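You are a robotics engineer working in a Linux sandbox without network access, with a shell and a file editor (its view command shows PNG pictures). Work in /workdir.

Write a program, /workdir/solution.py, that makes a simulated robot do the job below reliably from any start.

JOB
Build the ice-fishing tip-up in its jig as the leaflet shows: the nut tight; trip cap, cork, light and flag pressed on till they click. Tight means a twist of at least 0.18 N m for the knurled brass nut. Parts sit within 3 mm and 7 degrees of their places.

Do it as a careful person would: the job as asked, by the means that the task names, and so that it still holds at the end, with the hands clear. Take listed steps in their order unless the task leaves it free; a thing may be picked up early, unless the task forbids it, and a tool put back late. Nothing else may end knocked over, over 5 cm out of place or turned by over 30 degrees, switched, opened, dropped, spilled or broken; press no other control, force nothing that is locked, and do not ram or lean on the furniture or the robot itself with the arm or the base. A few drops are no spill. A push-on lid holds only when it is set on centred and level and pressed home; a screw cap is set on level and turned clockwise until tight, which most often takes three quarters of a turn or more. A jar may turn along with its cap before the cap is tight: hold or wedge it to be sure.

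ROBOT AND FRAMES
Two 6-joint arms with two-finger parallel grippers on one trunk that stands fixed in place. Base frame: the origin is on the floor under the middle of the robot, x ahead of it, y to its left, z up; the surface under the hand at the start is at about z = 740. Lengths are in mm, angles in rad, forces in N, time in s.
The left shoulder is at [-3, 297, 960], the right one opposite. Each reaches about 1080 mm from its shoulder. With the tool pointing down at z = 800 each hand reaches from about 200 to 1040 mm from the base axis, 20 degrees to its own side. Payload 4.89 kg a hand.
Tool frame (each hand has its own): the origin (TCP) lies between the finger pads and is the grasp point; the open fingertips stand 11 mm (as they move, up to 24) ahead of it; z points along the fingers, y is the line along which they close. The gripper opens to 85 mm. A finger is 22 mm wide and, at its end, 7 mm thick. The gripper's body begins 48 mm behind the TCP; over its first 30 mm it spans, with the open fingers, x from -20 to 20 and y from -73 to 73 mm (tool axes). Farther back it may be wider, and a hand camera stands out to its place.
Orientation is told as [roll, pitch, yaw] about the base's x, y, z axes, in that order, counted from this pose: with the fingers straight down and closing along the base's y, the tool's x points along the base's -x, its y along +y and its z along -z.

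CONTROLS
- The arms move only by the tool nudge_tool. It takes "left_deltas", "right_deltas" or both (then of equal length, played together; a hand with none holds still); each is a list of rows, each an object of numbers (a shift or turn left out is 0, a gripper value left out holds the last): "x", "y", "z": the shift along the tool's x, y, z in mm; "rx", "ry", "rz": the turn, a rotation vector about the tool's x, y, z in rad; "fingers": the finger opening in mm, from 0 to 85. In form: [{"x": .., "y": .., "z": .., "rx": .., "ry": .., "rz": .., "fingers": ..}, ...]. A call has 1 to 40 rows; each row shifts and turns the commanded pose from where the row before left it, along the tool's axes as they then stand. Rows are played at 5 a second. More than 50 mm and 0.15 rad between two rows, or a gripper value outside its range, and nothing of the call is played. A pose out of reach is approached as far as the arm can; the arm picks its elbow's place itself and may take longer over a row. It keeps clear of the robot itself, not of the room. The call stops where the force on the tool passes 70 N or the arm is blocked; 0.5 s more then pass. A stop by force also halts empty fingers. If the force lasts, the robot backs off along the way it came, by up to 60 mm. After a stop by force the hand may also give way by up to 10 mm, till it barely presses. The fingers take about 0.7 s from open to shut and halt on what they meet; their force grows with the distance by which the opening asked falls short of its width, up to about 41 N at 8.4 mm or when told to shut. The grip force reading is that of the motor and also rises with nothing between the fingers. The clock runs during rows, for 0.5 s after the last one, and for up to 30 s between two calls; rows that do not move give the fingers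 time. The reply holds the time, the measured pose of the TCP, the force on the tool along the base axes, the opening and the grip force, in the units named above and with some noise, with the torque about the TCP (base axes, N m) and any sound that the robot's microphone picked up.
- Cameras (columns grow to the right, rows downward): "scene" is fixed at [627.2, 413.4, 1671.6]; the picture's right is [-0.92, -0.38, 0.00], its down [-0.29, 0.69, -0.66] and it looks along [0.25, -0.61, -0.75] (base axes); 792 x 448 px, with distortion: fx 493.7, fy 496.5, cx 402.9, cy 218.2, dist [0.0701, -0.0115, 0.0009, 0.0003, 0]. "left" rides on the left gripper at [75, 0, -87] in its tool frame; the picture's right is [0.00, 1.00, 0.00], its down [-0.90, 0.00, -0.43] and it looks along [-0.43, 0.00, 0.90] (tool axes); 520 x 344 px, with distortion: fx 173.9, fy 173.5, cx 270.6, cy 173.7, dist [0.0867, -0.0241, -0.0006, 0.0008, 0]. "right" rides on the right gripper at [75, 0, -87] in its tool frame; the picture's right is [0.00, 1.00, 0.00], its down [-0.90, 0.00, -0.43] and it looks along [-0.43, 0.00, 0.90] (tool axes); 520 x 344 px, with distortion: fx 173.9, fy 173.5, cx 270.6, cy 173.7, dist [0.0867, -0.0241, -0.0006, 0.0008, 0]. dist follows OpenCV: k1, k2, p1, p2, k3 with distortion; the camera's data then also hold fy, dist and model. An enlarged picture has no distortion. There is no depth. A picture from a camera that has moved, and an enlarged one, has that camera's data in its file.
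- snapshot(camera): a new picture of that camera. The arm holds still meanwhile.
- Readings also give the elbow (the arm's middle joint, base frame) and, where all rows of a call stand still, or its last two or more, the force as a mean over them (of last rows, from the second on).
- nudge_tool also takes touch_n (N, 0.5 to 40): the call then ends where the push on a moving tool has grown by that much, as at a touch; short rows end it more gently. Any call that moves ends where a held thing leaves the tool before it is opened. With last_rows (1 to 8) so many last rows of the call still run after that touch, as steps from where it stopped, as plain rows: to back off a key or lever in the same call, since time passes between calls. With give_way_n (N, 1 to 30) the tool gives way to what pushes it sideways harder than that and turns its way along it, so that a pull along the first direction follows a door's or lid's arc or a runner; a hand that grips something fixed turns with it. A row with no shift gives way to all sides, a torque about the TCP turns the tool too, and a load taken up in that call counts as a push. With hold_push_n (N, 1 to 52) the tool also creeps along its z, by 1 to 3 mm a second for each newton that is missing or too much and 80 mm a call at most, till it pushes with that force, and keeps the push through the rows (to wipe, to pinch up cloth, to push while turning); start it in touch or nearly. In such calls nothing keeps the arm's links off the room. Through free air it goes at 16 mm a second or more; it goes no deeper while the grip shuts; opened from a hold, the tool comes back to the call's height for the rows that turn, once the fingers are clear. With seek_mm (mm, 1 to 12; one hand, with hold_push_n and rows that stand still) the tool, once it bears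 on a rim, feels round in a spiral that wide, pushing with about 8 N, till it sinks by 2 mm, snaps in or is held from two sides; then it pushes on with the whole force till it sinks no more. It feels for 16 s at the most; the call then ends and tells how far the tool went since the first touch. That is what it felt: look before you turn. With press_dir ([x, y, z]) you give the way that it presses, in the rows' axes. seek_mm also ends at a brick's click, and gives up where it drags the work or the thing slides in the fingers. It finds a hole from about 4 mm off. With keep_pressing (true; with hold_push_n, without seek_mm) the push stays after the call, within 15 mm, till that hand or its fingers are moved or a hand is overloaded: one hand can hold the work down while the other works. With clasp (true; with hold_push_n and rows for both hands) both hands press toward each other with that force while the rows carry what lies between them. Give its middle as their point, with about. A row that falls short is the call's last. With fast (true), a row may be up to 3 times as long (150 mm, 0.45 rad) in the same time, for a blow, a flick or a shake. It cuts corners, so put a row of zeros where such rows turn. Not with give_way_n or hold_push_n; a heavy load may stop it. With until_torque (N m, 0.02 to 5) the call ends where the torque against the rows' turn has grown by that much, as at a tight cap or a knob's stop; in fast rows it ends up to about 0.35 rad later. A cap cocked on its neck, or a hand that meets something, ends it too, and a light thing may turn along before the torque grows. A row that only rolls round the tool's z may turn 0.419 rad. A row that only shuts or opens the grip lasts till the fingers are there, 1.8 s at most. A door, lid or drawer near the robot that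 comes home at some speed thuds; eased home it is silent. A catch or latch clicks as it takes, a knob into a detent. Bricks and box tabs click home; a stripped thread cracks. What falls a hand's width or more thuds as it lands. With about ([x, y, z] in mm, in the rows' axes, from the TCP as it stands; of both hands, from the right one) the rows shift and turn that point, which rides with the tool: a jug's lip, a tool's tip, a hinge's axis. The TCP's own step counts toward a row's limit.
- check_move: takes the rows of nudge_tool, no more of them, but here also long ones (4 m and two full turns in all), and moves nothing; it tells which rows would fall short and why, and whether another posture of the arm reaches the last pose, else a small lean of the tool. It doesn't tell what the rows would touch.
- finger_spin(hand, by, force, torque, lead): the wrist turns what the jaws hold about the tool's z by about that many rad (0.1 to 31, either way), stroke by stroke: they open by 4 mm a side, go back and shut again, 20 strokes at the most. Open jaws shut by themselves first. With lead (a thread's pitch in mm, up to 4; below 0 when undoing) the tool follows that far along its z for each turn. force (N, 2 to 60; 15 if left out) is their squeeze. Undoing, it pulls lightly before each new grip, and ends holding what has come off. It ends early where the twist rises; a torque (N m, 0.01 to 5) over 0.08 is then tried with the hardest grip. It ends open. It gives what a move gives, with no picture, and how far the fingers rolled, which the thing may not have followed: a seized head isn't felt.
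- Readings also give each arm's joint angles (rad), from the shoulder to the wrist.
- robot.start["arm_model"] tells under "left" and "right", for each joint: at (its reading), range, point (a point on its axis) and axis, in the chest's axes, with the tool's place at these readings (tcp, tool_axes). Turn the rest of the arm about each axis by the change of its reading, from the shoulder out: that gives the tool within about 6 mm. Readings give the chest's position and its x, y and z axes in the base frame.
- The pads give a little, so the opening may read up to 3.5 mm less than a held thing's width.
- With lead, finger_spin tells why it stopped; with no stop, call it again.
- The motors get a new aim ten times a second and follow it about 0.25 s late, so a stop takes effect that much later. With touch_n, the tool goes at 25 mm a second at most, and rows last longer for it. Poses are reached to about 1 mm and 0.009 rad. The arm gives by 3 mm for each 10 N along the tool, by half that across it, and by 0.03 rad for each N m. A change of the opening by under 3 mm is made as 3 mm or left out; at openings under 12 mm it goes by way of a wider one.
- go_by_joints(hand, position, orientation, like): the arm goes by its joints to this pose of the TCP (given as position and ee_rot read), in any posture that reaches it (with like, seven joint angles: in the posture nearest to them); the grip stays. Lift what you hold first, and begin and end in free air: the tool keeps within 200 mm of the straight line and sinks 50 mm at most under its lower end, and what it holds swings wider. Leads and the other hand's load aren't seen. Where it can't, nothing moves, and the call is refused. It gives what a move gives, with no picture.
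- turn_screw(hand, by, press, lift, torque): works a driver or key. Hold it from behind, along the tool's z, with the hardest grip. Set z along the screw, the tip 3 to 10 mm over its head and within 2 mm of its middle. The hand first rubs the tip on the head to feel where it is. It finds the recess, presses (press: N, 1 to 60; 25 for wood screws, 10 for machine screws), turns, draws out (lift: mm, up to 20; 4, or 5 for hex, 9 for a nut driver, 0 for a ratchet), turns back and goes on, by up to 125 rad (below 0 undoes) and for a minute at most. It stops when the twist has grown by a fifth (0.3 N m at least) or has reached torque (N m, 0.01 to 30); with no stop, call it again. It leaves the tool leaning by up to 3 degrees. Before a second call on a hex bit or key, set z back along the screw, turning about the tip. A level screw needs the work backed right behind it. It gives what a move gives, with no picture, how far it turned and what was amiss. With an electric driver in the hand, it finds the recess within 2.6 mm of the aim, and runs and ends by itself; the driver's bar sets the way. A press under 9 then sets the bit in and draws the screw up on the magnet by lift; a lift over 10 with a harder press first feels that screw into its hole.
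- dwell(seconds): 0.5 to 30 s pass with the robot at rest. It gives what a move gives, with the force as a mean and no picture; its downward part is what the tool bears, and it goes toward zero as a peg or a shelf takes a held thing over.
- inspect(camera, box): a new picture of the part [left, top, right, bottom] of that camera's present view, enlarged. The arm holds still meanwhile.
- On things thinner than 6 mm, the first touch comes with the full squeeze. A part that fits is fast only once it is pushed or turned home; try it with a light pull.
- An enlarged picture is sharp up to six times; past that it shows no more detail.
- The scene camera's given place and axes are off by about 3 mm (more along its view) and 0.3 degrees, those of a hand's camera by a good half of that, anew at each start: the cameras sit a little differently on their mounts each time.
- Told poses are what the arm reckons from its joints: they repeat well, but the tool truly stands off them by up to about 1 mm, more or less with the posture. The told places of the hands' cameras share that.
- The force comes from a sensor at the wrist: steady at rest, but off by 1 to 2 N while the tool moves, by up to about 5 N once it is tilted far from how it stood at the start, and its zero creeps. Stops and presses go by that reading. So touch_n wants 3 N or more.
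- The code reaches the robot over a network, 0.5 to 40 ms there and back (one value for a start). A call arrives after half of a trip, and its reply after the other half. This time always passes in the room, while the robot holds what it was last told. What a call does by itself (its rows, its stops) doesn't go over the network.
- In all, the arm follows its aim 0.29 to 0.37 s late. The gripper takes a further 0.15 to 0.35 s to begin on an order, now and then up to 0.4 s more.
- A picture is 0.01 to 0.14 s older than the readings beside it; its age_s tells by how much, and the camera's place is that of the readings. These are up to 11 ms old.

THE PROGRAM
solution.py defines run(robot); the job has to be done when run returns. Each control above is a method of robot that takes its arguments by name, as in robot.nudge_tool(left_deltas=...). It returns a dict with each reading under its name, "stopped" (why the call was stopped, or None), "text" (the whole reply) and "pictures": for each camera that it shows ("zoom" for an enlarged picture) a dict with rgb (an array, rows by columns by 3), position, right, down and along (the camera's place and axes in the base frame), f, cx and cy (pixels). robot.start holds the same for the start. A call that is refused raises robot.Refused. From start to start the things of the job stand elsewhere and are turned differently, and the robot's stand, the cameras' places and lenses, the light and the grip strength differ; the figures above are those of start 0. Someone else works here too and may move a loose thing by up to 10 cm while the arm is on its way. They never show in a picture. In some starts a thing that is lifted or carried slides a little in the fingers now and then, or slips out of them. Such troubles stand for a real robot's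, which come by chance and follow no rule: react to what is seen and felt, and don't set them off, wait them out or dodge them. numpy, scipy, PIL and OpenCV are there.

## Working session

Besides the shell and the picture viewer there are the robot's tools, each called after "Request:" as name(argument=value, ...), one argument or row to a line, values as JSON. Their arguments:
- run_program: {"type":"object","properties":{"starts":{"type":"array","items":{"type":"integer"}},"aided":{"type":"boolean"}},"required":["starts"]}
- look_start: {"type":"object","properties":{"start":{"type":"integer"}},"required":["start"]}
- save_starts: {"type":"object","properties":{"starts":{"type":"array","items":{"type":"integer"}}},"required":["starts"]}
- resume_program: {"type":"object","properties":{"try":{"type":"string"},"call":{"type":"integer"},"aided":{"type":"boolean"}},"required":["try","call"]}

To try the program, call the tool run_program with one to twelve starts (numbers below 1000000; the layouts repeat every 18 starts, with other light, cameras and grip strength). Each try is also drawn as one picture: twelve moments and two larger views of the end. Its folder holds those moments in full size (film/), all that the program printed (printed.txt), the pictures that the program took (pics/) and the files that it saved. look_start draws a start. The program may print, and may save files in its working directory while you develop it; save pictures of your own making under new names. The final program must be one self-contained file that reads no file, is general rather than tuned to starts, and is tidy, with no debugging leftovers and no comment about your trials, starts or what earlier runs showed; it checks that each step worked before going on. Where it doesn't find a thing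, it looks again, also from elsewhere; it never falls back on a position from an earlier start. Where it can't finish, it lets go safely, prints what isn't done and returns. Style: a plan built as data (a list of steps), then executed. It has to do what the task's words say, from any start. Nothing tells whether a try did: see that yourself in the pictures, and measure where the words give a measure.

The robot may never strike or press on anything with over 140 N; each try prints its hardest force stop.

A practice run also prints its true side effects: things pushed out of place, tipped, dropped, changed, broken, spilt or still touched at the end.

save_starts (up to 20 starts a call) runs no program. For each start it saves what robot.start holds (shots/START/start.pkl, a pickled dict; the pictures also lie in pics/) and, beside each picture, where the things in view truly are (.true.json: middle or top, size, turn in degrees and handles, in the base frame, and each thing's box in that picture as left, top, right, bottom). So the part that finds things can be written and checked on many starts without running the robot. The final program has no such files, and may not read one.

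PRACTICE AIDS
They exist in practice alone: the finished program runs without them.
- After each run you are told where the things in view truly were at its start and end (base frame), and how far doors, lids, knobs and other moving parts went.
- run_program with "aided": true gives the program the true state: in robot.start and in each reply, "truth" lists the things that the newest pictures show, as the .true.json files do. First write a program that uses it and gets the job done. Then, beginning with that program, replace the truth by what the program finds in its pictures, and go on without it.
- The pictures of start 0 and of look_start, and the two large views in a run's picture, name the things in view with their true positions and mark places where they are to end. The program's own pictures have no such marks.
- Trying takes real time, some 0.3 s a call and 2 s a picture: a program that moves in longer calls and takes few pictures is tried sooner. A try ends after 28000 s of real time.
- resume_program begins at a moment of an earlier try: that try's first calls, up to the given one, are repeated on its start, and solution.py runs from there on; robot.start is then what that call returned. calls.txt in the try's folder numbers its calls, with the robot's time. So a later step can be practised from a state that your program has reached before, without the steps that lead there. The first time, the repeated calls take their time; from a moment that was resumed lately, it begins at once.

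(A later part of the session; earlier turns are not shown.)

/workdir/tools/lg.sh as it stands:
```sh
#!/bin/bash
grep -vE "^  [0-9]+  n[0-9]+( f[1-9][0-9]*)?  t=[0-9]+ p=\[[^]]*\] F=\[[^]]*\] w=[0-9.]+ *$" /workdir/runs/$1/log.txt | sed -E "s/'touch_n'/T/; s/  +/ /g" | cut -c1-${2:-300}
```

Request:
run_program(
  starts=[5,8,9,11,13,15,16,17,0,14],
  aided=true,
)

```text
start 5: the program ran to its end; ended at 1409 s after 627 calls; force stops 0; side effects: none; picture: runs/018_start5/film.png
truly, at the start (base frame, mm): spool shaft middle [910.0, -460.0, 824.0], turned -90.0 degrees; line spool middle [780.0, -513.0, 758.0], turned 164.0 degrees; red drag washer middle [870.0, 10.0, 756.0], turned -90.0 degrees; black guide tube middle [849.0, -637.0, 758.0], turned -11.0 degrees; pale cross stick middle [735.0, 94.0, 750.0], turned 107.0 degrees; orange flag stick middle [1009.0, -127.0, 750.0], turned -108.0 degrees; steel top washer middle [870.0, 65.0, 756.0], turned -90.0 degrees; knurled brass nut middle [986.0, -568.0, 747.0], turned -88.0 degrees; black trip cap middle [708.0, -596.0, 749.0], turned -133.0 degrees; red signal flag middle [805.0, -663.0, 746.0], turned 2.0 degrees; green strike light middle [802.0, -606.0, 749.0], turned 29.0 degrees; hook cork middle [703.0, -377.0, 749.0], turned -140.0 degrees
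truly, at the end (base frame, mm): spool shaft middle [856.0, -179.0, 814.0], turned -44.0 degrees; line spool middle [875.0, -198.0, 799.0], turned 19.0 degrees; red drag washer middle [863.0, -186.0, 808.0], turned -38.0 degrees; black guide tube middle [850.0, -173.0, 817.0], turned 55.0 degrees; pale cross stick middle [832.0, -156.0, 831.0], turned -117.0 degrees; orange flag stick middle [832.0, -155.0, 832.0], turned -173.0 degrees; steel top washer middle [775.0, -120.0, 742.0], turned 59.0 degrees; knurled brass nut middle [820.0, -143.0, 841.0], turned 3.0 degrees; black trip cap middle [806.0, -129.0, 852.0], turned -135.0 degrees; red signal flag middle [705.0, -127.0, 783.0], turned -174.0 degrees; green strike light middle [900.0, -131.0, 911.0], turned 157.0 degrees; hook cork middle [871.0, -140.0, 880.0], turned 165.0 degrees
Setback: the green strike light isn't found.
Setback: the hole for the green strike light isn't seen.
Setback: the hole for the green strike light isn't seen.
Setback: the red signal flag has turned in the fingers.
Setback: the hole for the red signal flag isn't seen.
Setback: the hole for the red signal flag isn't seen.
Setback: the hole for the red signal flag isn't seen.
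Setback: the hole for the red signal flag isn't seen.
Setback: the hole for the red signal flag isn't seen.
Giving up: the red signal flag can't be put in place.
Not done: red signal flag.

start 8: the program ran to its end; ended at 1086 s after 414 calls; force stops 0; side effects: none; picture: runs/018_start8/film.png
truly, at the start (base frame, mm): spool shaft middle [910.0, -460.0, 824.0], turned -90.0 degrees; line spool middle [789.0, -154.0, 758.0], turned 142.0 degrees; red drag washer middle [870.0, 10.0, 756.0], turned -90.0 degrees; black guide tube middle [693.0, -399.0, 758.0], turned -24.0 degrees; pale cross stick middle [692.0, 13.0, 750.0], turned -99.0 degrees; orange flag stick middle [803.0, 77.0, 750.0], turned 98.0 degrees; steel top washer middle [870.0, 65.0, 756.0], turned -90.0 degrees; knurled brass nut middle [846.0, -651.0, 747.0], turned -170.0 degrees; black trip cap middle [975.0, -248.0, 749.0], turned -170.0 degrees; red signal flag middle [938.0, -687.0, 746.0], turned 131.0 degrees; green strike light middle [643.0, -538.0, 749.0], turned -65.0 degrees; hook cork middle [698.0, -305.0, 749.0], turned -155.0 degrees
truly, at the end (base frame, mm): spool shaft middle [890.0, -235.0, 825.0], turned -92.0 degrees; line spool middle [890.0, -235.0, 793.0], turned 140.0 degrees; red drag washer middle [890.0, -235.0, 813.0], turned -157.0 degrees; black guide tube middle [890.0, -236.0, 833.0], turned 3.0 degrees; pale cross stick middle [890.0, -235.0, 861.0], turned -90.0 degrees; orange flag stick middle [890.0, -235.0, 861.0], turned -180.0 degrees; steel top washer middle [890.0, -235.0, 873.0], turned -178.0 degrees; knurled brass nut middle [890.0, -235.0, 882.0], turned 178.0 degrees; black trip cap middle [890.0, -235.0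, 904.0], turned -180.0 degrees; red signal flag middle [765.0, -236.0, 921.0], turned -179.0 degrees; green strike light middle [995.0, -234.0, 881.0], turned 171.0 degrees; hook cork middle [952.0, -234.0, 875.0], turned -171.0 degrees
The tip-up is built.

start 9: the program ran to its end; ended at 930 s after 386 calls; force stops 0; side effects: none; picture: runs/018_start9/film.png
truly, at the start (base frame, mm): spool shaft middle [910.0, -460.0, 824.0], turned -90.0 degrees; line spool middle [792.0, -639.0, 758.0], turned -168.0 degrees; red drag washer middle [870.0, 10.0, 756.0], turned -90.0 degrees; black guide tube middle [787.0, -458.0, 758.0], turned 163.0 degrees; pale cross stick middle [759.0, 148.0, 750.0], turned 64.0 degrees; orange flag stick middle [757.0, -140.0, 750.0], turned -101.0 degrees; steel top washer middle [870.0, 65.0, 756.0], turned -90.0 degrees; knurled brass nut middle [701.0, -408.0, 747.0], turned -134.0 degrees; black trip cap middle [851.0, -476.0, 749.0], turned -76.0 degrees; red signal flag middle [889.0, -700.0, 746.0], turned -6.0 degrees; green strike light middle [797.0, -356.0, 749.0], turned 162.0 degrees; hook cork middle [986.0, -640.0, 749.0], turned -176.0 degrees
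truly, at the end (base frame, mm): spool shaft middle [890.0, -235.0, 825.0], turned -93.0 degrees; line spool middle [891.0, -235.0, 793.0], turned -141.0 degrees; red drag washer middle [890.0, -235.0, 813.0], turned -93.0 degrees; black guide tube middle [890.0, -235.0, 833.0], turned -170.0 degrees; pale cross stick middle [890.0, -235.0, 861.0], turned 90.0 degrees; orange flag stick middle [890.0, -235.0, 861.0], turned -180.0 degrees; steel top washer middle [890.0, -235.0, 873.0], turned -169.0 degrees; knurled brass nut middle [890.0, -235.0, 882.0], turned -174.0 degrees; black trip cap middle [890.0, -235.0, 904.0], turned 1.0 degrees; red signal flag middle [766.0, -237.0, 921.0], turned -177.0 degrees; green strike light middle [995.0, -235.0, 881.0], turned 150.0 degrees; hook cork middle [952.0, -235.0, 875.0], turned -171.0 degrees
The tip-up is built.

start 11: the program ran to its end; ended at 1018 s after 424 calls; force stops 0; side effects: none; picture: runs/018_start11/film.png
truly, at the start (base frame, mm): spool shaft middle [910.0, -560.0, 824.0], turned -90.0 degrees; line spool middle [771.0, -512.0, 758.0], turned -163.0 degrees; red drag washer middle [870.0, -90.0, 756.0], turned -90.0 degrees; black guide tube middle [678.0, -545.0, 758.0], turned 133.0 degrees; pale cross stick middle [703.0, -90.0, 750.0], turned -64.0 degrees; orange flag stick middle [941.0, -30.0, 750.0], turned 93.0 degrees; steel top washer middle [870.0, -35.0, 756.0], turned -90.0 degrees; knurled brass nut middle [714.0, -591.0, 747.0], turned 175.0 degrees; black trip cap middle [782.0, -270.0, 749.0], turned -45.0 degrees; red signal flag middle [841.0, -494.0, 746.0], turned -138.0 degrees; green strike light middle [751.0, -378.0, 749.0], turned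 -80.0 degrees; hook cork middle [689.0, -478.0, 749.0], turned -80.0 degrees
truly, at the end (base frame, mm): spool shaft middle [890.0, -335.0, 825.0], turned -92.0 degrees; line spool middle [891.0, -335.0, 793.0], turned 75.0 degrees; red drag washer middle [890.0, -335.0, 813.0], turned -96.0 degrees; black guide tube middle [890.0, -335.0, 833.0], turned 159.0 degrees; pale cross stick middle [890.0, -335.0, 861.0], turned -90.0 degrees; orange flag stick middle [890.0, -335.0, 861.0], turned -180.0 degrees; steel top washer middle [890.0, -335.0, 873.0], turned 159.0 degrees; knurled brass nut middle [890.0, -335.0, 882.0], turned 167.0 degrees; black trip cap middle [890.0, -335.0, 904.0], turned 1.0 degrees; red signal flag middle [766.0, -336.0, 921.0], turned -179.0 degrees; green strike light middle [995.0, -335.0, 881.0], turned 180.0 degrees; hook cork middle [952.0, -335.0, 875.0], turned -169.0 degrees
The tip-up is built.

start 13: the program ran to its end; ended at 1002 s after 416 calls; force stops 0; side effects: none; picture: runs/018_start13/film.png
truly, at the start (base frame, mm): spool shaft middle [910.0, -460.0, 824.0], turned -90.0 degrees; line spool middle [750.0, -497.0, 758.0], turned 88.0 degrees; red drag washer middle [870.0, 10.0, 756.0], turned -90.0 degrees; black guide tube middle [751.0, -343.0, 758.0], turned 116.0 degrees; pale cross stick middle [712.0, 28.0, 750.0], turned -88.0 degrees; orange flag stick middle [798.0, 70.0, 750.0], turned 105.0 degrees; steel top washer middle [870.0, 65.0, 756.0], turned -90.0 degrees; knurled brass nut middle [836.0, -561.0, 747.0], turned 122.0 degrees; black trip cap middle [826.0, -670.0, 749.0], turned 141.0 degrees; red signal flag middle [810.0, -333.0, 749.0], turned -92.0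 degrees; green strike light middle [959.0, -506.0, 749.0], turned -64.0 degrees; hook cork middle [822.0, -615.0, 749.0], turned -54.0 degrees
truly, at the end (base frame, mm): spool shaft middle [890.0, -235.0, 825.0], turned -92.0 degrees; line spool middle [890.0, -235.0, 793.0], turned -126.0 degrees; red drag washer middle [891.0, -235.0, 813.0], turned -153.0 degrees; black guide tube middle [891.0, -236.0, 833.0], turned 112.0 degrees; pale cross stick middle [890.0, -235.0, 861.0], turned 90.0 degrees; orange flag stick middle [890.0, -235.0, 861.0], turned -180.0 degrees; steel top washer middle [891.0, -235.0, 873.0], turned -166.0 degrees; knurled brass nut middle [891.0, -235.0, 882.0], turned 144.0 degrees; black trip cap middle [891.0, -235.0, 904.0], turned -179.0 degrees; red signal flag middle [766.0, -236.0, 922.0], turned 180.0 degrees; green strike light middle [996.0, -235.0, 881.0], turned 180.0 degrees; hook cork middle [952.0, -235.0, 875.0], turned 27.0 degrees
The tip-up is built.

start 15: the program ran to its end; ended at 1191 s after 498 calls; force stops 0; side effects: none; picture: runs/018_start15/film.png
truly, at the start (base frame, mm): spool shaft middle [910.0, -460.0, 824.0], turned -90.0 degrees; line spool middle [976.0, -315.0, 758.0], turned 3.0 degrees; red drag washer middle [870.0, 10.0, 756.0], turned -90.0 degrees; black guide tube middle [826.0, -471.0, 758.0], turned 157.0 degrees; pale cross stick middle [734.0, -221.0, 750.0], turned -84.0 degrees; orange flag stick middle [798.0, 50.0, 750.0], turned 89.0 degrees; steel top washer middle [870.0, 65.0, 756.0], turned -90.0 degrees; knurled brass nut middle [1001.0, -597.0, 747.0], turned 61.0 degrees; black trip cap middle [656.0, -151.0, 749.0], turned 21.0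 degrees; red signal flag middle [978.0, -624.0, 746.0], turned -9.0 degrees; green strike light middle [951.0, -509.0, 749.0], turned 39.0 degrees; hook cork middle [839.0, -531.0, 749.0], turned -165.0 degrees
truly, at the end (base frame, mm): spool shaft middle [890.0, -235.0, 825.0], turned -92.0 degrees; line spool middle [889.0, -235.0, 793.0], turned 30.0 degrees; red drag washer middle [890.0, -235.0, 813.0], turned 169.0 degrees; black guide tube middle [889.0, -235.0, 833.0], turned -177.0 degrees; pale cross stick middle [890.0, -235.0, 861.0], turned 90.0 degrees; orange flag stick middle [890.0, -235.0, 861.0], turned -180.0 degrees; steel top washer middle [890.0, -235.0, 873.0], turned -90.0 degrees; knurled brass nut middle [889.0, -235.0, 882.0], turned -108.0 degrees; black trip cap middle [889.0, -235.0, 904.0], turned 0.0 degrees; red signal flag middle [765.0, -235.0, 920.0], turned -180.0 degrees; green strike light middle [995.0, -235.0, 882.0], turned -179.0 degrees; hook cork middle [952.0, -235.0, 875.0], turned -176.0 degrees
Setback: the knurled brass nut has slipped out.
The tip-up is built.

start 16: the program ran to its end; ended at 1077 s after 478 calls; force stops 0; side effects: none; picture: runs/018_start16/film.png
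truly, at the start (base frame, mm): spool shaft middle [910.0, -510.0, 824.0], turned -90.0 degrees; line spool middle [836.0, -740.0, 758.0], turned -91.0 degrees; red drag washer middle [870.0, -40.0, 756.0], turned -90.0 degrees; black guide tube middle [811.0, -507.0, 758.0], turned -57.0 degrees; pale cross stick middle [683.0, -171.0, 750.0], turned 108.0 degrees; orange flag stick middle [800.0, -250.0, 750.0], turned 104.0 degrees; steel top washer middle [870.0, 17.0, 756.0], turned -86.0 degrees; knurled brass nut middle [673.0, -359.0, 747.0], turned -95.0 degrees; black trip cap middle [670.0, -506.0, 749.0], turned 76.0 degrees; red signal flag middle [823.0, -400.0, 748.0], turned 78.0 degrees; green strike light middle [807.0, -449.0, 749.0], turned -7.0 degrees; hook cork middle [852.0, -574.0, 749.0], turned -66.0 degrees
truly, at the end (base frame, mm): spool shaft middle [890.0, -285.0, 825.0], turned -93.0 degrees; line spool middle [889.0, -285.0, 793.0], turned 143.0 degrees; red drag washer middle [889.0, -285.0, 813.0], turned -93.0 degrees; black guide tube middle [890.0, -285.0, 833.0], turned -60.0 degrees; pale cross stick middle [889.0, -285.0, 861.0], turned 90.0 degrees; orange flag stick middle [889.0, -285.0, 861.0], turned 180.0 degrees; steel top washer middle [890.0, -285.0, 873.0], turned -162.0 degrees; knurled brass nut middle [890.0, -285.0, 882.0], turned -153.0 degrees; black trip cap middle [890.0, -285.0, 904.0], turned -176.0 degrees; red signal flag middle [764.0, -286.0, 921.0], turned -179.0 degrees; green strike light middle [994.0, -285.0, 882.0], turned -154.0 degrees; hook cork middle [951.0, -285.0, 875.0], turned -100.0 degrees
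Setback: the orange flag stick has slipped out.
The tip-up is built.

start 17: the program ran to its end; ended at 1435 s after 590 calls; force stops 0; side effects: none; picture: runs/018_start17/film.png
truly, at the start (base frame, mm): spool shaft middle [910.0, -510.0, 824.0], turned -90.0 degrees; line spool middle [960.0, -757.0, 758.0], turned 70.0 degrees; red drag washer middle [870.0, -40.0, 756.0], turned -90.0 degrees; black guide tube middle [808.0, -693.0, 758.0], turned -148.0 degrees; pale cross stick middle [751.0, -155.0, 750.0], turned 107.0 degrees; orange flag stick middle [649.0, -145.0, 750.0], turned 97.0 degrees; steel top washer middle [870.0, 11.0, 756.0], turned -93.0 degrees; knurled brass nut middle [972.0, -573.0, 747.0], turned 73.0 degrees; black trip cap middle [827.0, -506.0, 749.0], turned -102.0 degrees; red signal flag middle [723.0, -618.0, 746.0], turned 33.0 degrees; green strike light middle [799.0, -593.0, 749.0], turned -19.0 degrees; hook cork middle [800.0, -306.0, 749.0], turned 40.0 degrees
truly, at the end (base frame, mm): spool shaft middle [890.0, -285.0, 825.0], turned -93.0 degrees; line spool middle [890.0, -285.0, 793.0], turned 37.0 degrees; red drag washer middle [890.0, -285.0, 813.0], turned -92.0 degrees; black guide tube middle [890.0, -285.0, 833.0], turned -120.0 degrees; pale cross stick middle [890.0, -285.0, 861.0], turned 90.0 degrees; orange flag stick middle [890.0, -285.0, 861.0], turned -180.0 degrees; steel top washer middle [890.0, -285.0, 873.0], turned 164.0 degrees; knurled brass nut middle [890.0, -285.0, 882.0], turned 23.0 degrees; black trip cap middle [890.0, -285.0, 904.0], turned 0.0 degrees; red signal flag middle [765.0, -286.0, 921.0], turned -177.0 degrees; green strike light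 middle [995.0, -284.0, 881.0], turned -178.0 degrees; hook cork middle [952.0, -284.0, 875.0], turned -80.0 degrees
Setback: the hook cork wasn't grasped.
Setback: the hook cork wasn't grasped.
Setback: the hook cork wasn't grasped.
Setback: the hook cork wasn't grasped.
The tip-up is built.

start 0: the program ran to its end; ended at 1077 s after 428 calls; force stops 0; side effects: none; picture: runs/018_start0/film.png
truly, at the start (base frame, mm): spool shaft middle [910.0, -460.0, 824.0], turned -90.0 degrees; line spool middle [983.0, -267.0, 758.0], turned -64.0 degrees; red drag washer middle [870.0, 10.0, 756.0], turned -90.0 degrees; black guide tube middle [778.0, -403.0, 758.0], turned -75.0 degrees; pale cross stick middle [664.0, -103.0, 750.0], turned 100.0 degrees; orange flag stick middle [798.0, -26.0, 750.0], turned 76.0 degrees; steel top washer middle [870.0, 65.0, 756.0], turned -90.0 degrees; knurled brass nut middle [976.0, -386.0, 747.0], turned -80.0 degrees; black trip cap middle [956.0, -677.0, 749.0], turned 109.0 degrees; red signal flag middle [886.0, -724.0, 746.0], turned -23.0 degrees; green strike light middle [672.0, -324.0, 749.0], turned -155.0 degrees; hook cork middle [755.0, -338.0, 749.0], turned 11.0 degrees
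truly, at the end (base frame, mm): spool shaft middle [890.0, -235.0, 825.0], turned -92.0 degrees; line spool middle [890.0, -235.0, 793.0], turned -126.0 degrees; red drag washer middle [890.0, -235.0, 813.0], turned 110.0 degrees; black guide tube middle [890.0, -235.0, 833.0], turned -48.0 degrees; pale cross stick middle [890.0, -235.0, 861.0], turned 90.0 degrees; orange flag stick middle [890.0, -235.0, 861.0], turned -180.0 degrees; steel top washer middle [890.0, -235.0, 873.0], turned -165.0 degrees; knurled brass nut middle [890.0, -235.0, 882.0], turned -143.0 degrees; black trip cap middle [889.0, -235.0, 904.0], turned -179.0 degrees; red signal flag middle [765.0, -235.0, 921.0], turned 180.0 degrees; green strike light middle [995.0, -234.0, 882.0], turned -153.0 degrees; hook cork middle [952.0, -234.0, 875.0], turned -91.0 degrees
Setback: the orange flag stick wasn't grasped.
The tip-up is built.

start 14: the program ran to its end; ended at 1228 s after 497 calls; force stops 0; side effects: none; picture: runs/018_start14/film.png
truly, at the start (base frame, mm): spool shaft middle [910.0, -560.0, 824.0], turned -90.0 degrees; line spool middle [811.0, -600.0, 758.0], turned -5.0 degrees; red drag washer middle [870.0, -90.0, 756.0], turned -90.0 degrees; black guide tube middle [650.0, -544.0, 758.0], turned -85.0 degrees; pale cross stick middle [719.0, -113.0, 750.0], turned -120.0 degrees; orange flag stick middle [1030.0, -189.0, 750.0], turned 88.0 degrees; steel top washer middle [870.0, -35.0, 756.0], turned -90.0 degrees; knurled brass nut middle [967.0, -666.0, 747.0], turned -168.0 degrees; black trip cap middle [674.0, -614.0, 749.0], turned -162.0 degrees; red signal flag middle [827.0, -438.0, 748.0], turned 9.0 degrees; green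 strike light middle [950.0, -557.0, 749.0], turned 57.0 degrees; hook cork middle [843.0, -493.0, 749.0], turned -107.0 degrees
truly, at the end (base frame, mm): spool shaft middle [891.0, -335.0, 824.0], turned -90.0 degrees; line spool middle [890.0, -335.0, 793.0], turned -64.0 degrees; red drag washer middle [890.0, -334.0, 813.0], turned 116.0 degrees; black guide tube middle [890.0, -334.0, 833.0], turned -56.0 degrees; pale cross stick middle [891.0, -335.0, 861.0], turned 90.0 degrees; orange flag stick middle [891.0, -335.0, 862.0], turned 180.0 degrees; steel top washer middle [870.0, -328.0, 876.0], turned -12.0 degrees; knurled brass nut middle [891.0, -335.0, 882.0], turned 132.0 degrees; black trip cap middle [892.0, -335.0, 904.0], turned -178.0 degrees; red signal flag middle [730.0, -427.0, 747.0], turned -104.0 degrees; green strike light middle [998.0, -335.0, 878.0], turned 154.0 degrees; hook cork middle [954.0, -335.0, 870.0], turned -173.0 degrees; carburetor leaflet middle [1131.0, -575.0, 873.0], turned 90.0 degrees; tip-up leaflet middle [1174.0, -72.0, 873.0], turned -94.0 degrees
Setback: there is no room to move the fingers.
Setback: there is no room to move the fingers.
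Setback: there is no room to move the fingers.
Setback: there is no room to move the fingers.
Setback: there is no room to move the fingers.
Setback: there is no room to move the fingers.
Giving up: the green strike light can't be put in place.
The hand isn't clear: there is no room to move the fingers.
Not done: green strike light, red signal flag.
```

```bash
cd /workdir && bash tools/lg.sh 018_start14 230 | sed -n '/STEP 6/,/STEP 8/p' | grep -v "^> locate"; echo; bash tools/lg.sh 018_start5 230 | sed -n '/STEP 6/,/STEP 7/p'
```

```text
STEP 6 steel top washer call 281
FIT 39 confirm washer moved [ 1.1 -0.3 -0.7] [0. 0. 0.] edge 0.96/0.93 at [870.4 -34.8 755. ] err [0.4 0.2 0.9] 
> take steel top washer cost 2.7 w22 tilt 15/15 slide 12.0 goal [ 889.9 -335.1 873.3] [728s]
FIT 40 hover washer moved [-0.1 0. 0.2] [ 0. -0. -0.] edge 0.57/0.31 at [870.3 -34.8 755.2] err [0.3 0.2 1.1] 
 289 n11 {T: 7.0} t=617 p=[870.4, -37.2, 773.2] F=[0.5, -0.4, 0.0] w=38.0 
 290 n1 f0 t=618 p=[870.4, -37.2, 773.2] F=[0.1, -0.4, 0.1] w=22.1 
FIT 41 learn washer moved [-0.4 -0. -0.3] [ 0. 0.1 -0. ] edge 0.73/0.64 at [870.4 -34.5 755.5] err [0.3 0.6 1.4] misread [-1.3 -0.1 1.3] None
> enter [736s]
FIT 42 slide washer moved [-3.5 -0. 4.8] [-0. -1.9 0. ] edge 0.92/0.84 at [ 895.7 -337.7 913.9] err [ 5.7 -1.6 -3.2] 
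 297 n13 {T: 5.0} t=630 p=[883.6, -333.1, 923.1] F=[0.6, -1.0, 1.9] w=22.1 stopped in row 13: TOUCH
 lower [25] from [ 0. 0.1 37.3] lean [-0.1 -0.1 -0. ] height 28.2
 298 n6 {T: 8.0} t=632 p=[883.5, -333.1, 919.1] F=[0.3, -0.7, 1.0] w=21.6 stopped in row 5: TOUCH
 lower [12. 8. 3.] from [ 0.3 0.2 28.2] lean [-0.1 -0.1 -0. ] height 24.3
> wiggle [747s]
 299 n40 {'hold_push_n': 5.0, 'press_dir': [0.24, -0.0, 0.97], 'until_torque': 0.4} t=641 p=[883.4, -333.3, 918.2] F=[1.2, -0.9, 3.8] w=21.6 
 300 n4 {T: 8.0} t=642 p=[883.8, -333.3, 913.5] F=[1.0, -0.8, 1.2] w=21.6 stopped in row 4: TOUCH
 lower [12. 8. 3.] from [ 0.2 -0. 23.3] lean [-0.2 -0.3 -0.2] height 18.6
> wiggle [760s]
 301 n40 {'hold_push_n': 5.0, 'press_dir': [0.24, -0.0, 0.97], 'until_torque': 0.4} t=651 p=[883.6, -333.0, 912.7] F=[-0.4, -0.5, 5.6] w=21.6 
 302 n2 {T: 8.0} t=652 p=[883.9, -333.1, 910.7] F=[-0.3, -0.4, 11.3] w=21.6 
 lower [12. 8. 3.] from [ 0.3 0.2 17.8] lean [-0.2 -0. -0.1] height 15.9
 304 n5 {T: 10.0} t=657 p=[883.3, -333.4, 965.1] F=[0.5, -0.8, 0.4] w=32.5 
FIT 43 seat washer moved [ 0.7 -0.4 -0.9] [ 0. -0.1 0. ] edge 0.56/0.48 at [ 890.7 -335.5 872.3] err [19.6 -5.5 1.2] askew False fastened False
STEP 7 knurled brass nut call 309
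FIT 44 confirm nut moved [ 0.1 -0.7 1.3] [0. 0.1 0. ] edge 0.79/0.76 at [ 967.6 -665.6 741.7] err [0.6 0.4 1.6] 
> take knurled brass nut cost 0.2 w28 tilt 15/15 slide 0.0 goal [ 788.6 -592.1 740. ] [791s]
FIT 45 hover nut moved [ 0. -0.1 -0.1] [0.1 0.1 0. ] edge 0.86/0.76 at [ 967.6 -665.7 741.7] err [0.6 0.3 1.5] 
 317 n11 {T: 7.0} t=682 p=[965.8, -665.4, 768.5] F=[0.6, -1.2, 0.7] w=43.9 
 318 n1 f0 t=684 p=[965.8, -665.4, 768.6] F=[0.4, -1.6, 1.3] w=28.1 
> set_down [799s]
 321 n6 {T: 5.0} t=692 p=[786.5, -591.6, 777.0] F=[0.3, -1.0, 0.5] w=28.1 
 lower [10] from [-0.1 -0.2 32.1] lean [ 0.2 0.3 -0.1] height 10.0
 322 n17 {T: 3.5} t=695 p=[787.2, -591.6, 768.5] F=[0.6, -0.8, 1.1] w=28.1 stopped in row 14: TOUCH
 lower [-6. 3.5] from [-0.6 -0.3 10. ] lean [ 0.2 0.3 -0.1] height 1.6
 324 n5 {T: 10.0} t=700 p=[786.8, -591.2, 828.2] F=[0.3, -0.9, 0.4] w=38.0 
FIT 46 confirm nut moved [-0. -0.8 1.1] [ 0. 0. -0.] edge 0.61/0.47 at [ 788.5 -592.9 741.1] err [0.5 0.1 1. ] 
> take knurled brass nut cost 1.4 w28 tilt 3/5 slide 0.0 goal [ 890.6 -335.2 877.3] [812s]
FIT 47 hover nut moved [ 0.1 -0.1 -0. ] [ 0. -0. 0.1] edge 0.73/0.61 at [ 789.5 -592.7 741.7] err [0.8 0.1 1.5] 
 333 n11 {T: 7.0} t=714 p=[788.6, -594.4, 768.4] F=[0.4, -0.9, 0.1] w=43.9 
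 335 n1 f0 t=717 p=[787.9, -593.8, 768.7] F=[0.6, -1.2, 0.9] w=27.6 
FIT 48 learn nut moved [-0.2 -0.2 -0.1] [-0. 0. -0.] edge 0.46/0.35 at [ 789.6 -593.1 741.7] err [ 0.9 -0.3 1.5] misread [-1.6 -0. 2.9] None
> enter [819s]
FIT 49 slide nut moved [-0.4 0. 0.5] [0. 0.6 0. ] edge 0.88/0.83 at [ 891.7 -336.3 915.2] err [ 0.8 -1.5 -2. ] 
 342 n12 {T: 5.0} t=728 p=[891.3, -336.0, 925.8] F=[0.8, -0.6, -0.9] w=27.6 
 lower [21] from [ 0. 0.6 33. ] lean [-0.2 0.1 0.2] height 21.0
 343 n21 {T: 4} t=732 p=[891.9, -336.2, 911.1] F=[0.6, -0.6, 0.3] w=27.6 stopped in row 18: TOUCH
 lower [0 4] from [ 0.4 -0.7 21. ] lean [-0.2 0.1 0.2] height 6.3
 347 finger_spin n0 {'by': 20, 'force': 20, 'torque': 0.3, 'lead': 1.25} t=803 p=[892.8, -337.8, 909.0] F=[0.6, -0.7, -0.3] w=42.1 fingers rolled: 17.453 strokes: 7
 352 finger_spin n0 {'by': 20, 'force': 20, 'torque': 0.3, 'lead': 1.25} t=876 p=[891.9, -338.0, 905.1] F=[0.2, -0.5, -0.3] w=41.6 fingers rolled: 17.453 strokes: 7
 356 finger_spin n0 {'by': 20, 'force': 20, 'torque': 0.3, 'lead': 1.25} t=924 p=[891.0, -337.1, 904.4] F=[0.3, -0.9, 0.0] w=42.1 fingers rolled: 4.171 strokes: 5 stopped: the twist at the wrist rose to the torque asked for
 357 n5 {T: 10.0} t=928 p=[891.6, -337.0, 964.1] F=[0.5, -0.3, -0.4] w=42.1 
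FIT 50 seat nut moved [-0.5 0.9 -0.7] [-0.1 -0.1 -0. ] edge 0.71/0.65 at [ 890.1 -334.3 876.6] err [-0. 0.7 1.4] askew False fastened True
STEP 8 black trip cap call 362

STEP 6 steel top washer call 193
> locate steel top washer [568s]
FIT 31 confirm washer moved [ 0.5 -1.2 0.1] [ 0.1 -0. 0. ] edge 0.96/0.86 at [870.6 64.6 752.9] err [ 0.5 -0.4 -1.2] 
> take steel top washer cost 3.8 w22 tilt 23/22 slide 12.0 goal [ 890.3 -235.5 871. ] [579s]
FIT 32 hover washer moved [-0.1 -0. 0.1] [0.1 0. 0. ] edge 0.98/0.93 at [870.5 64.5 752.9] err [ 0.4 -0.5 -1.2] 
 201 n11 {T: 7.0} t=444 p=[870.6, 60.0, 775.7] F=[0.1, 1.1, 0.1] w=38.0 
 202 n1 f0 t=445 p=[870.6, 59.9, 775.7] F=[0.1, 0.7, 0.1] w=22.1 
FIT 33 learn washer moved [-0.2 0.2 -0.1] [ 0. 0.1 -0. ] edge 0.84/0.81 at [870.4 64.7 753.1] err [ 0.4 -0.3 -1. ] misread [-0.6 0. -0.1] None
> enter [588s]
FIT 34 slide washer moved [-2.9 -0.1 4.8] [-0. -2.6 0. ] edge 0.93/0.83 at [ 895.7 -236.4 913. ] err [ 5.7 -0.3 -4.1] 
 208 n13 {T: 5.0} t=456 p=[883.0, -235.6, 926.1] F=[-0.4, -0.4, 1.8] w=22.1 stopped in row 13: TOUCH
 lower [25] from [-0.1 0. 37.4] lean [0.1 0.1 0.2] height 28.7
 209 n6 {T: 8.0} t=457 p=[883.1, -235.2, 925.1] F=[-0.1, -0.3, 1.5] w=22.1 stopped in row 4: TOUCH
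 lower [12. 8. 3.] from [ 0.8 -0. 28.7] lean [0. 0.2 0.2] height 27.8
> wiggle [600s]
 210 n40 {'hold_push_n': 5.0, 'press_dir': [0.34, 0.0, 0.94], 'until_torque': 0.4} t=466 p=[883.1, -235.1, 924.0] F=[0.1, -0.7, 5.2] w=22.1 
 211 n5 {T: 8.0} t=467 p=[883.1, -235.2, 922.4] F=[0.5, -0.6, 1.2] w=22.1 stopped in row 4: TOUCH
 lower [12. 8. 3.] from [ 1. 0.4 26.6] lean [ 0.1 -0. -0.2] height 25.1
> wiggle [614s]
 212 n40 {'hold_push_n': 5.0, 'press_dir': [0.34, 0.0, 0.94], 'until_torque': 0.4} t=476 p=[883.5, -235.0, 922.3] F=[0.3, -0.6, 5.9] w=22.1 
 213 n5 {T: 8.0} t=477 p=[883.4, -235.2, 921.7] F=[0.0, -0.4, 1.7] w=22.1 stopped in row 4: TOUCH
 lower [12. 8. 3.] from [ 1.4 0.5 24.9] lean [-0.2 -0.2 0.3] height 24.3
 215 n5 {T: 10.0} t=482 p=[882.6, -235.6, 982.2] F=[0.1, -0.6, 0.1] w=32.3 
FIT 35 seat washer moved [ 0.1 -0.2 -1.5] [ 0. 0. -0.] edge 0.62/0.46 at [ 890.4 -235.7 869.5] err [21.3 -5.7 -1.6] askew False fastened False
STEP 7 knurled brass nut call 220
```

```bash
cd /workdir; ls; wc -l src/*.py; ls runs | tail -30
```

```text
__pycache__
exp
pics
runs
shots
solution.py
src
start0
tools
   275 src/10_geometry.py
   152 src/20_parts.py
    31 src/25_plan.py
   319 src/30_sight.py
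   204 src/40_arm.py
   155 src/50_bench.py
   250 src/60_grasp.py
   234 src/70_scout.py
   157 src/80_hand.py
   274 src/90_build.py
  2051 total
010_start47
010_start48
010_start50
011_start0
012_start0
013_start0
014_start0
014_start1
014_start12
014_start7
015_start0
015_start10
015_start14
015_start2
015_start3
015_start4
015_start6
015_start7
016_start7
017_start7
018_start0
018_start11
018_start13
018_start14
018_start15
018_start16
018_start17
018_start5
018_start8
018_start9
```

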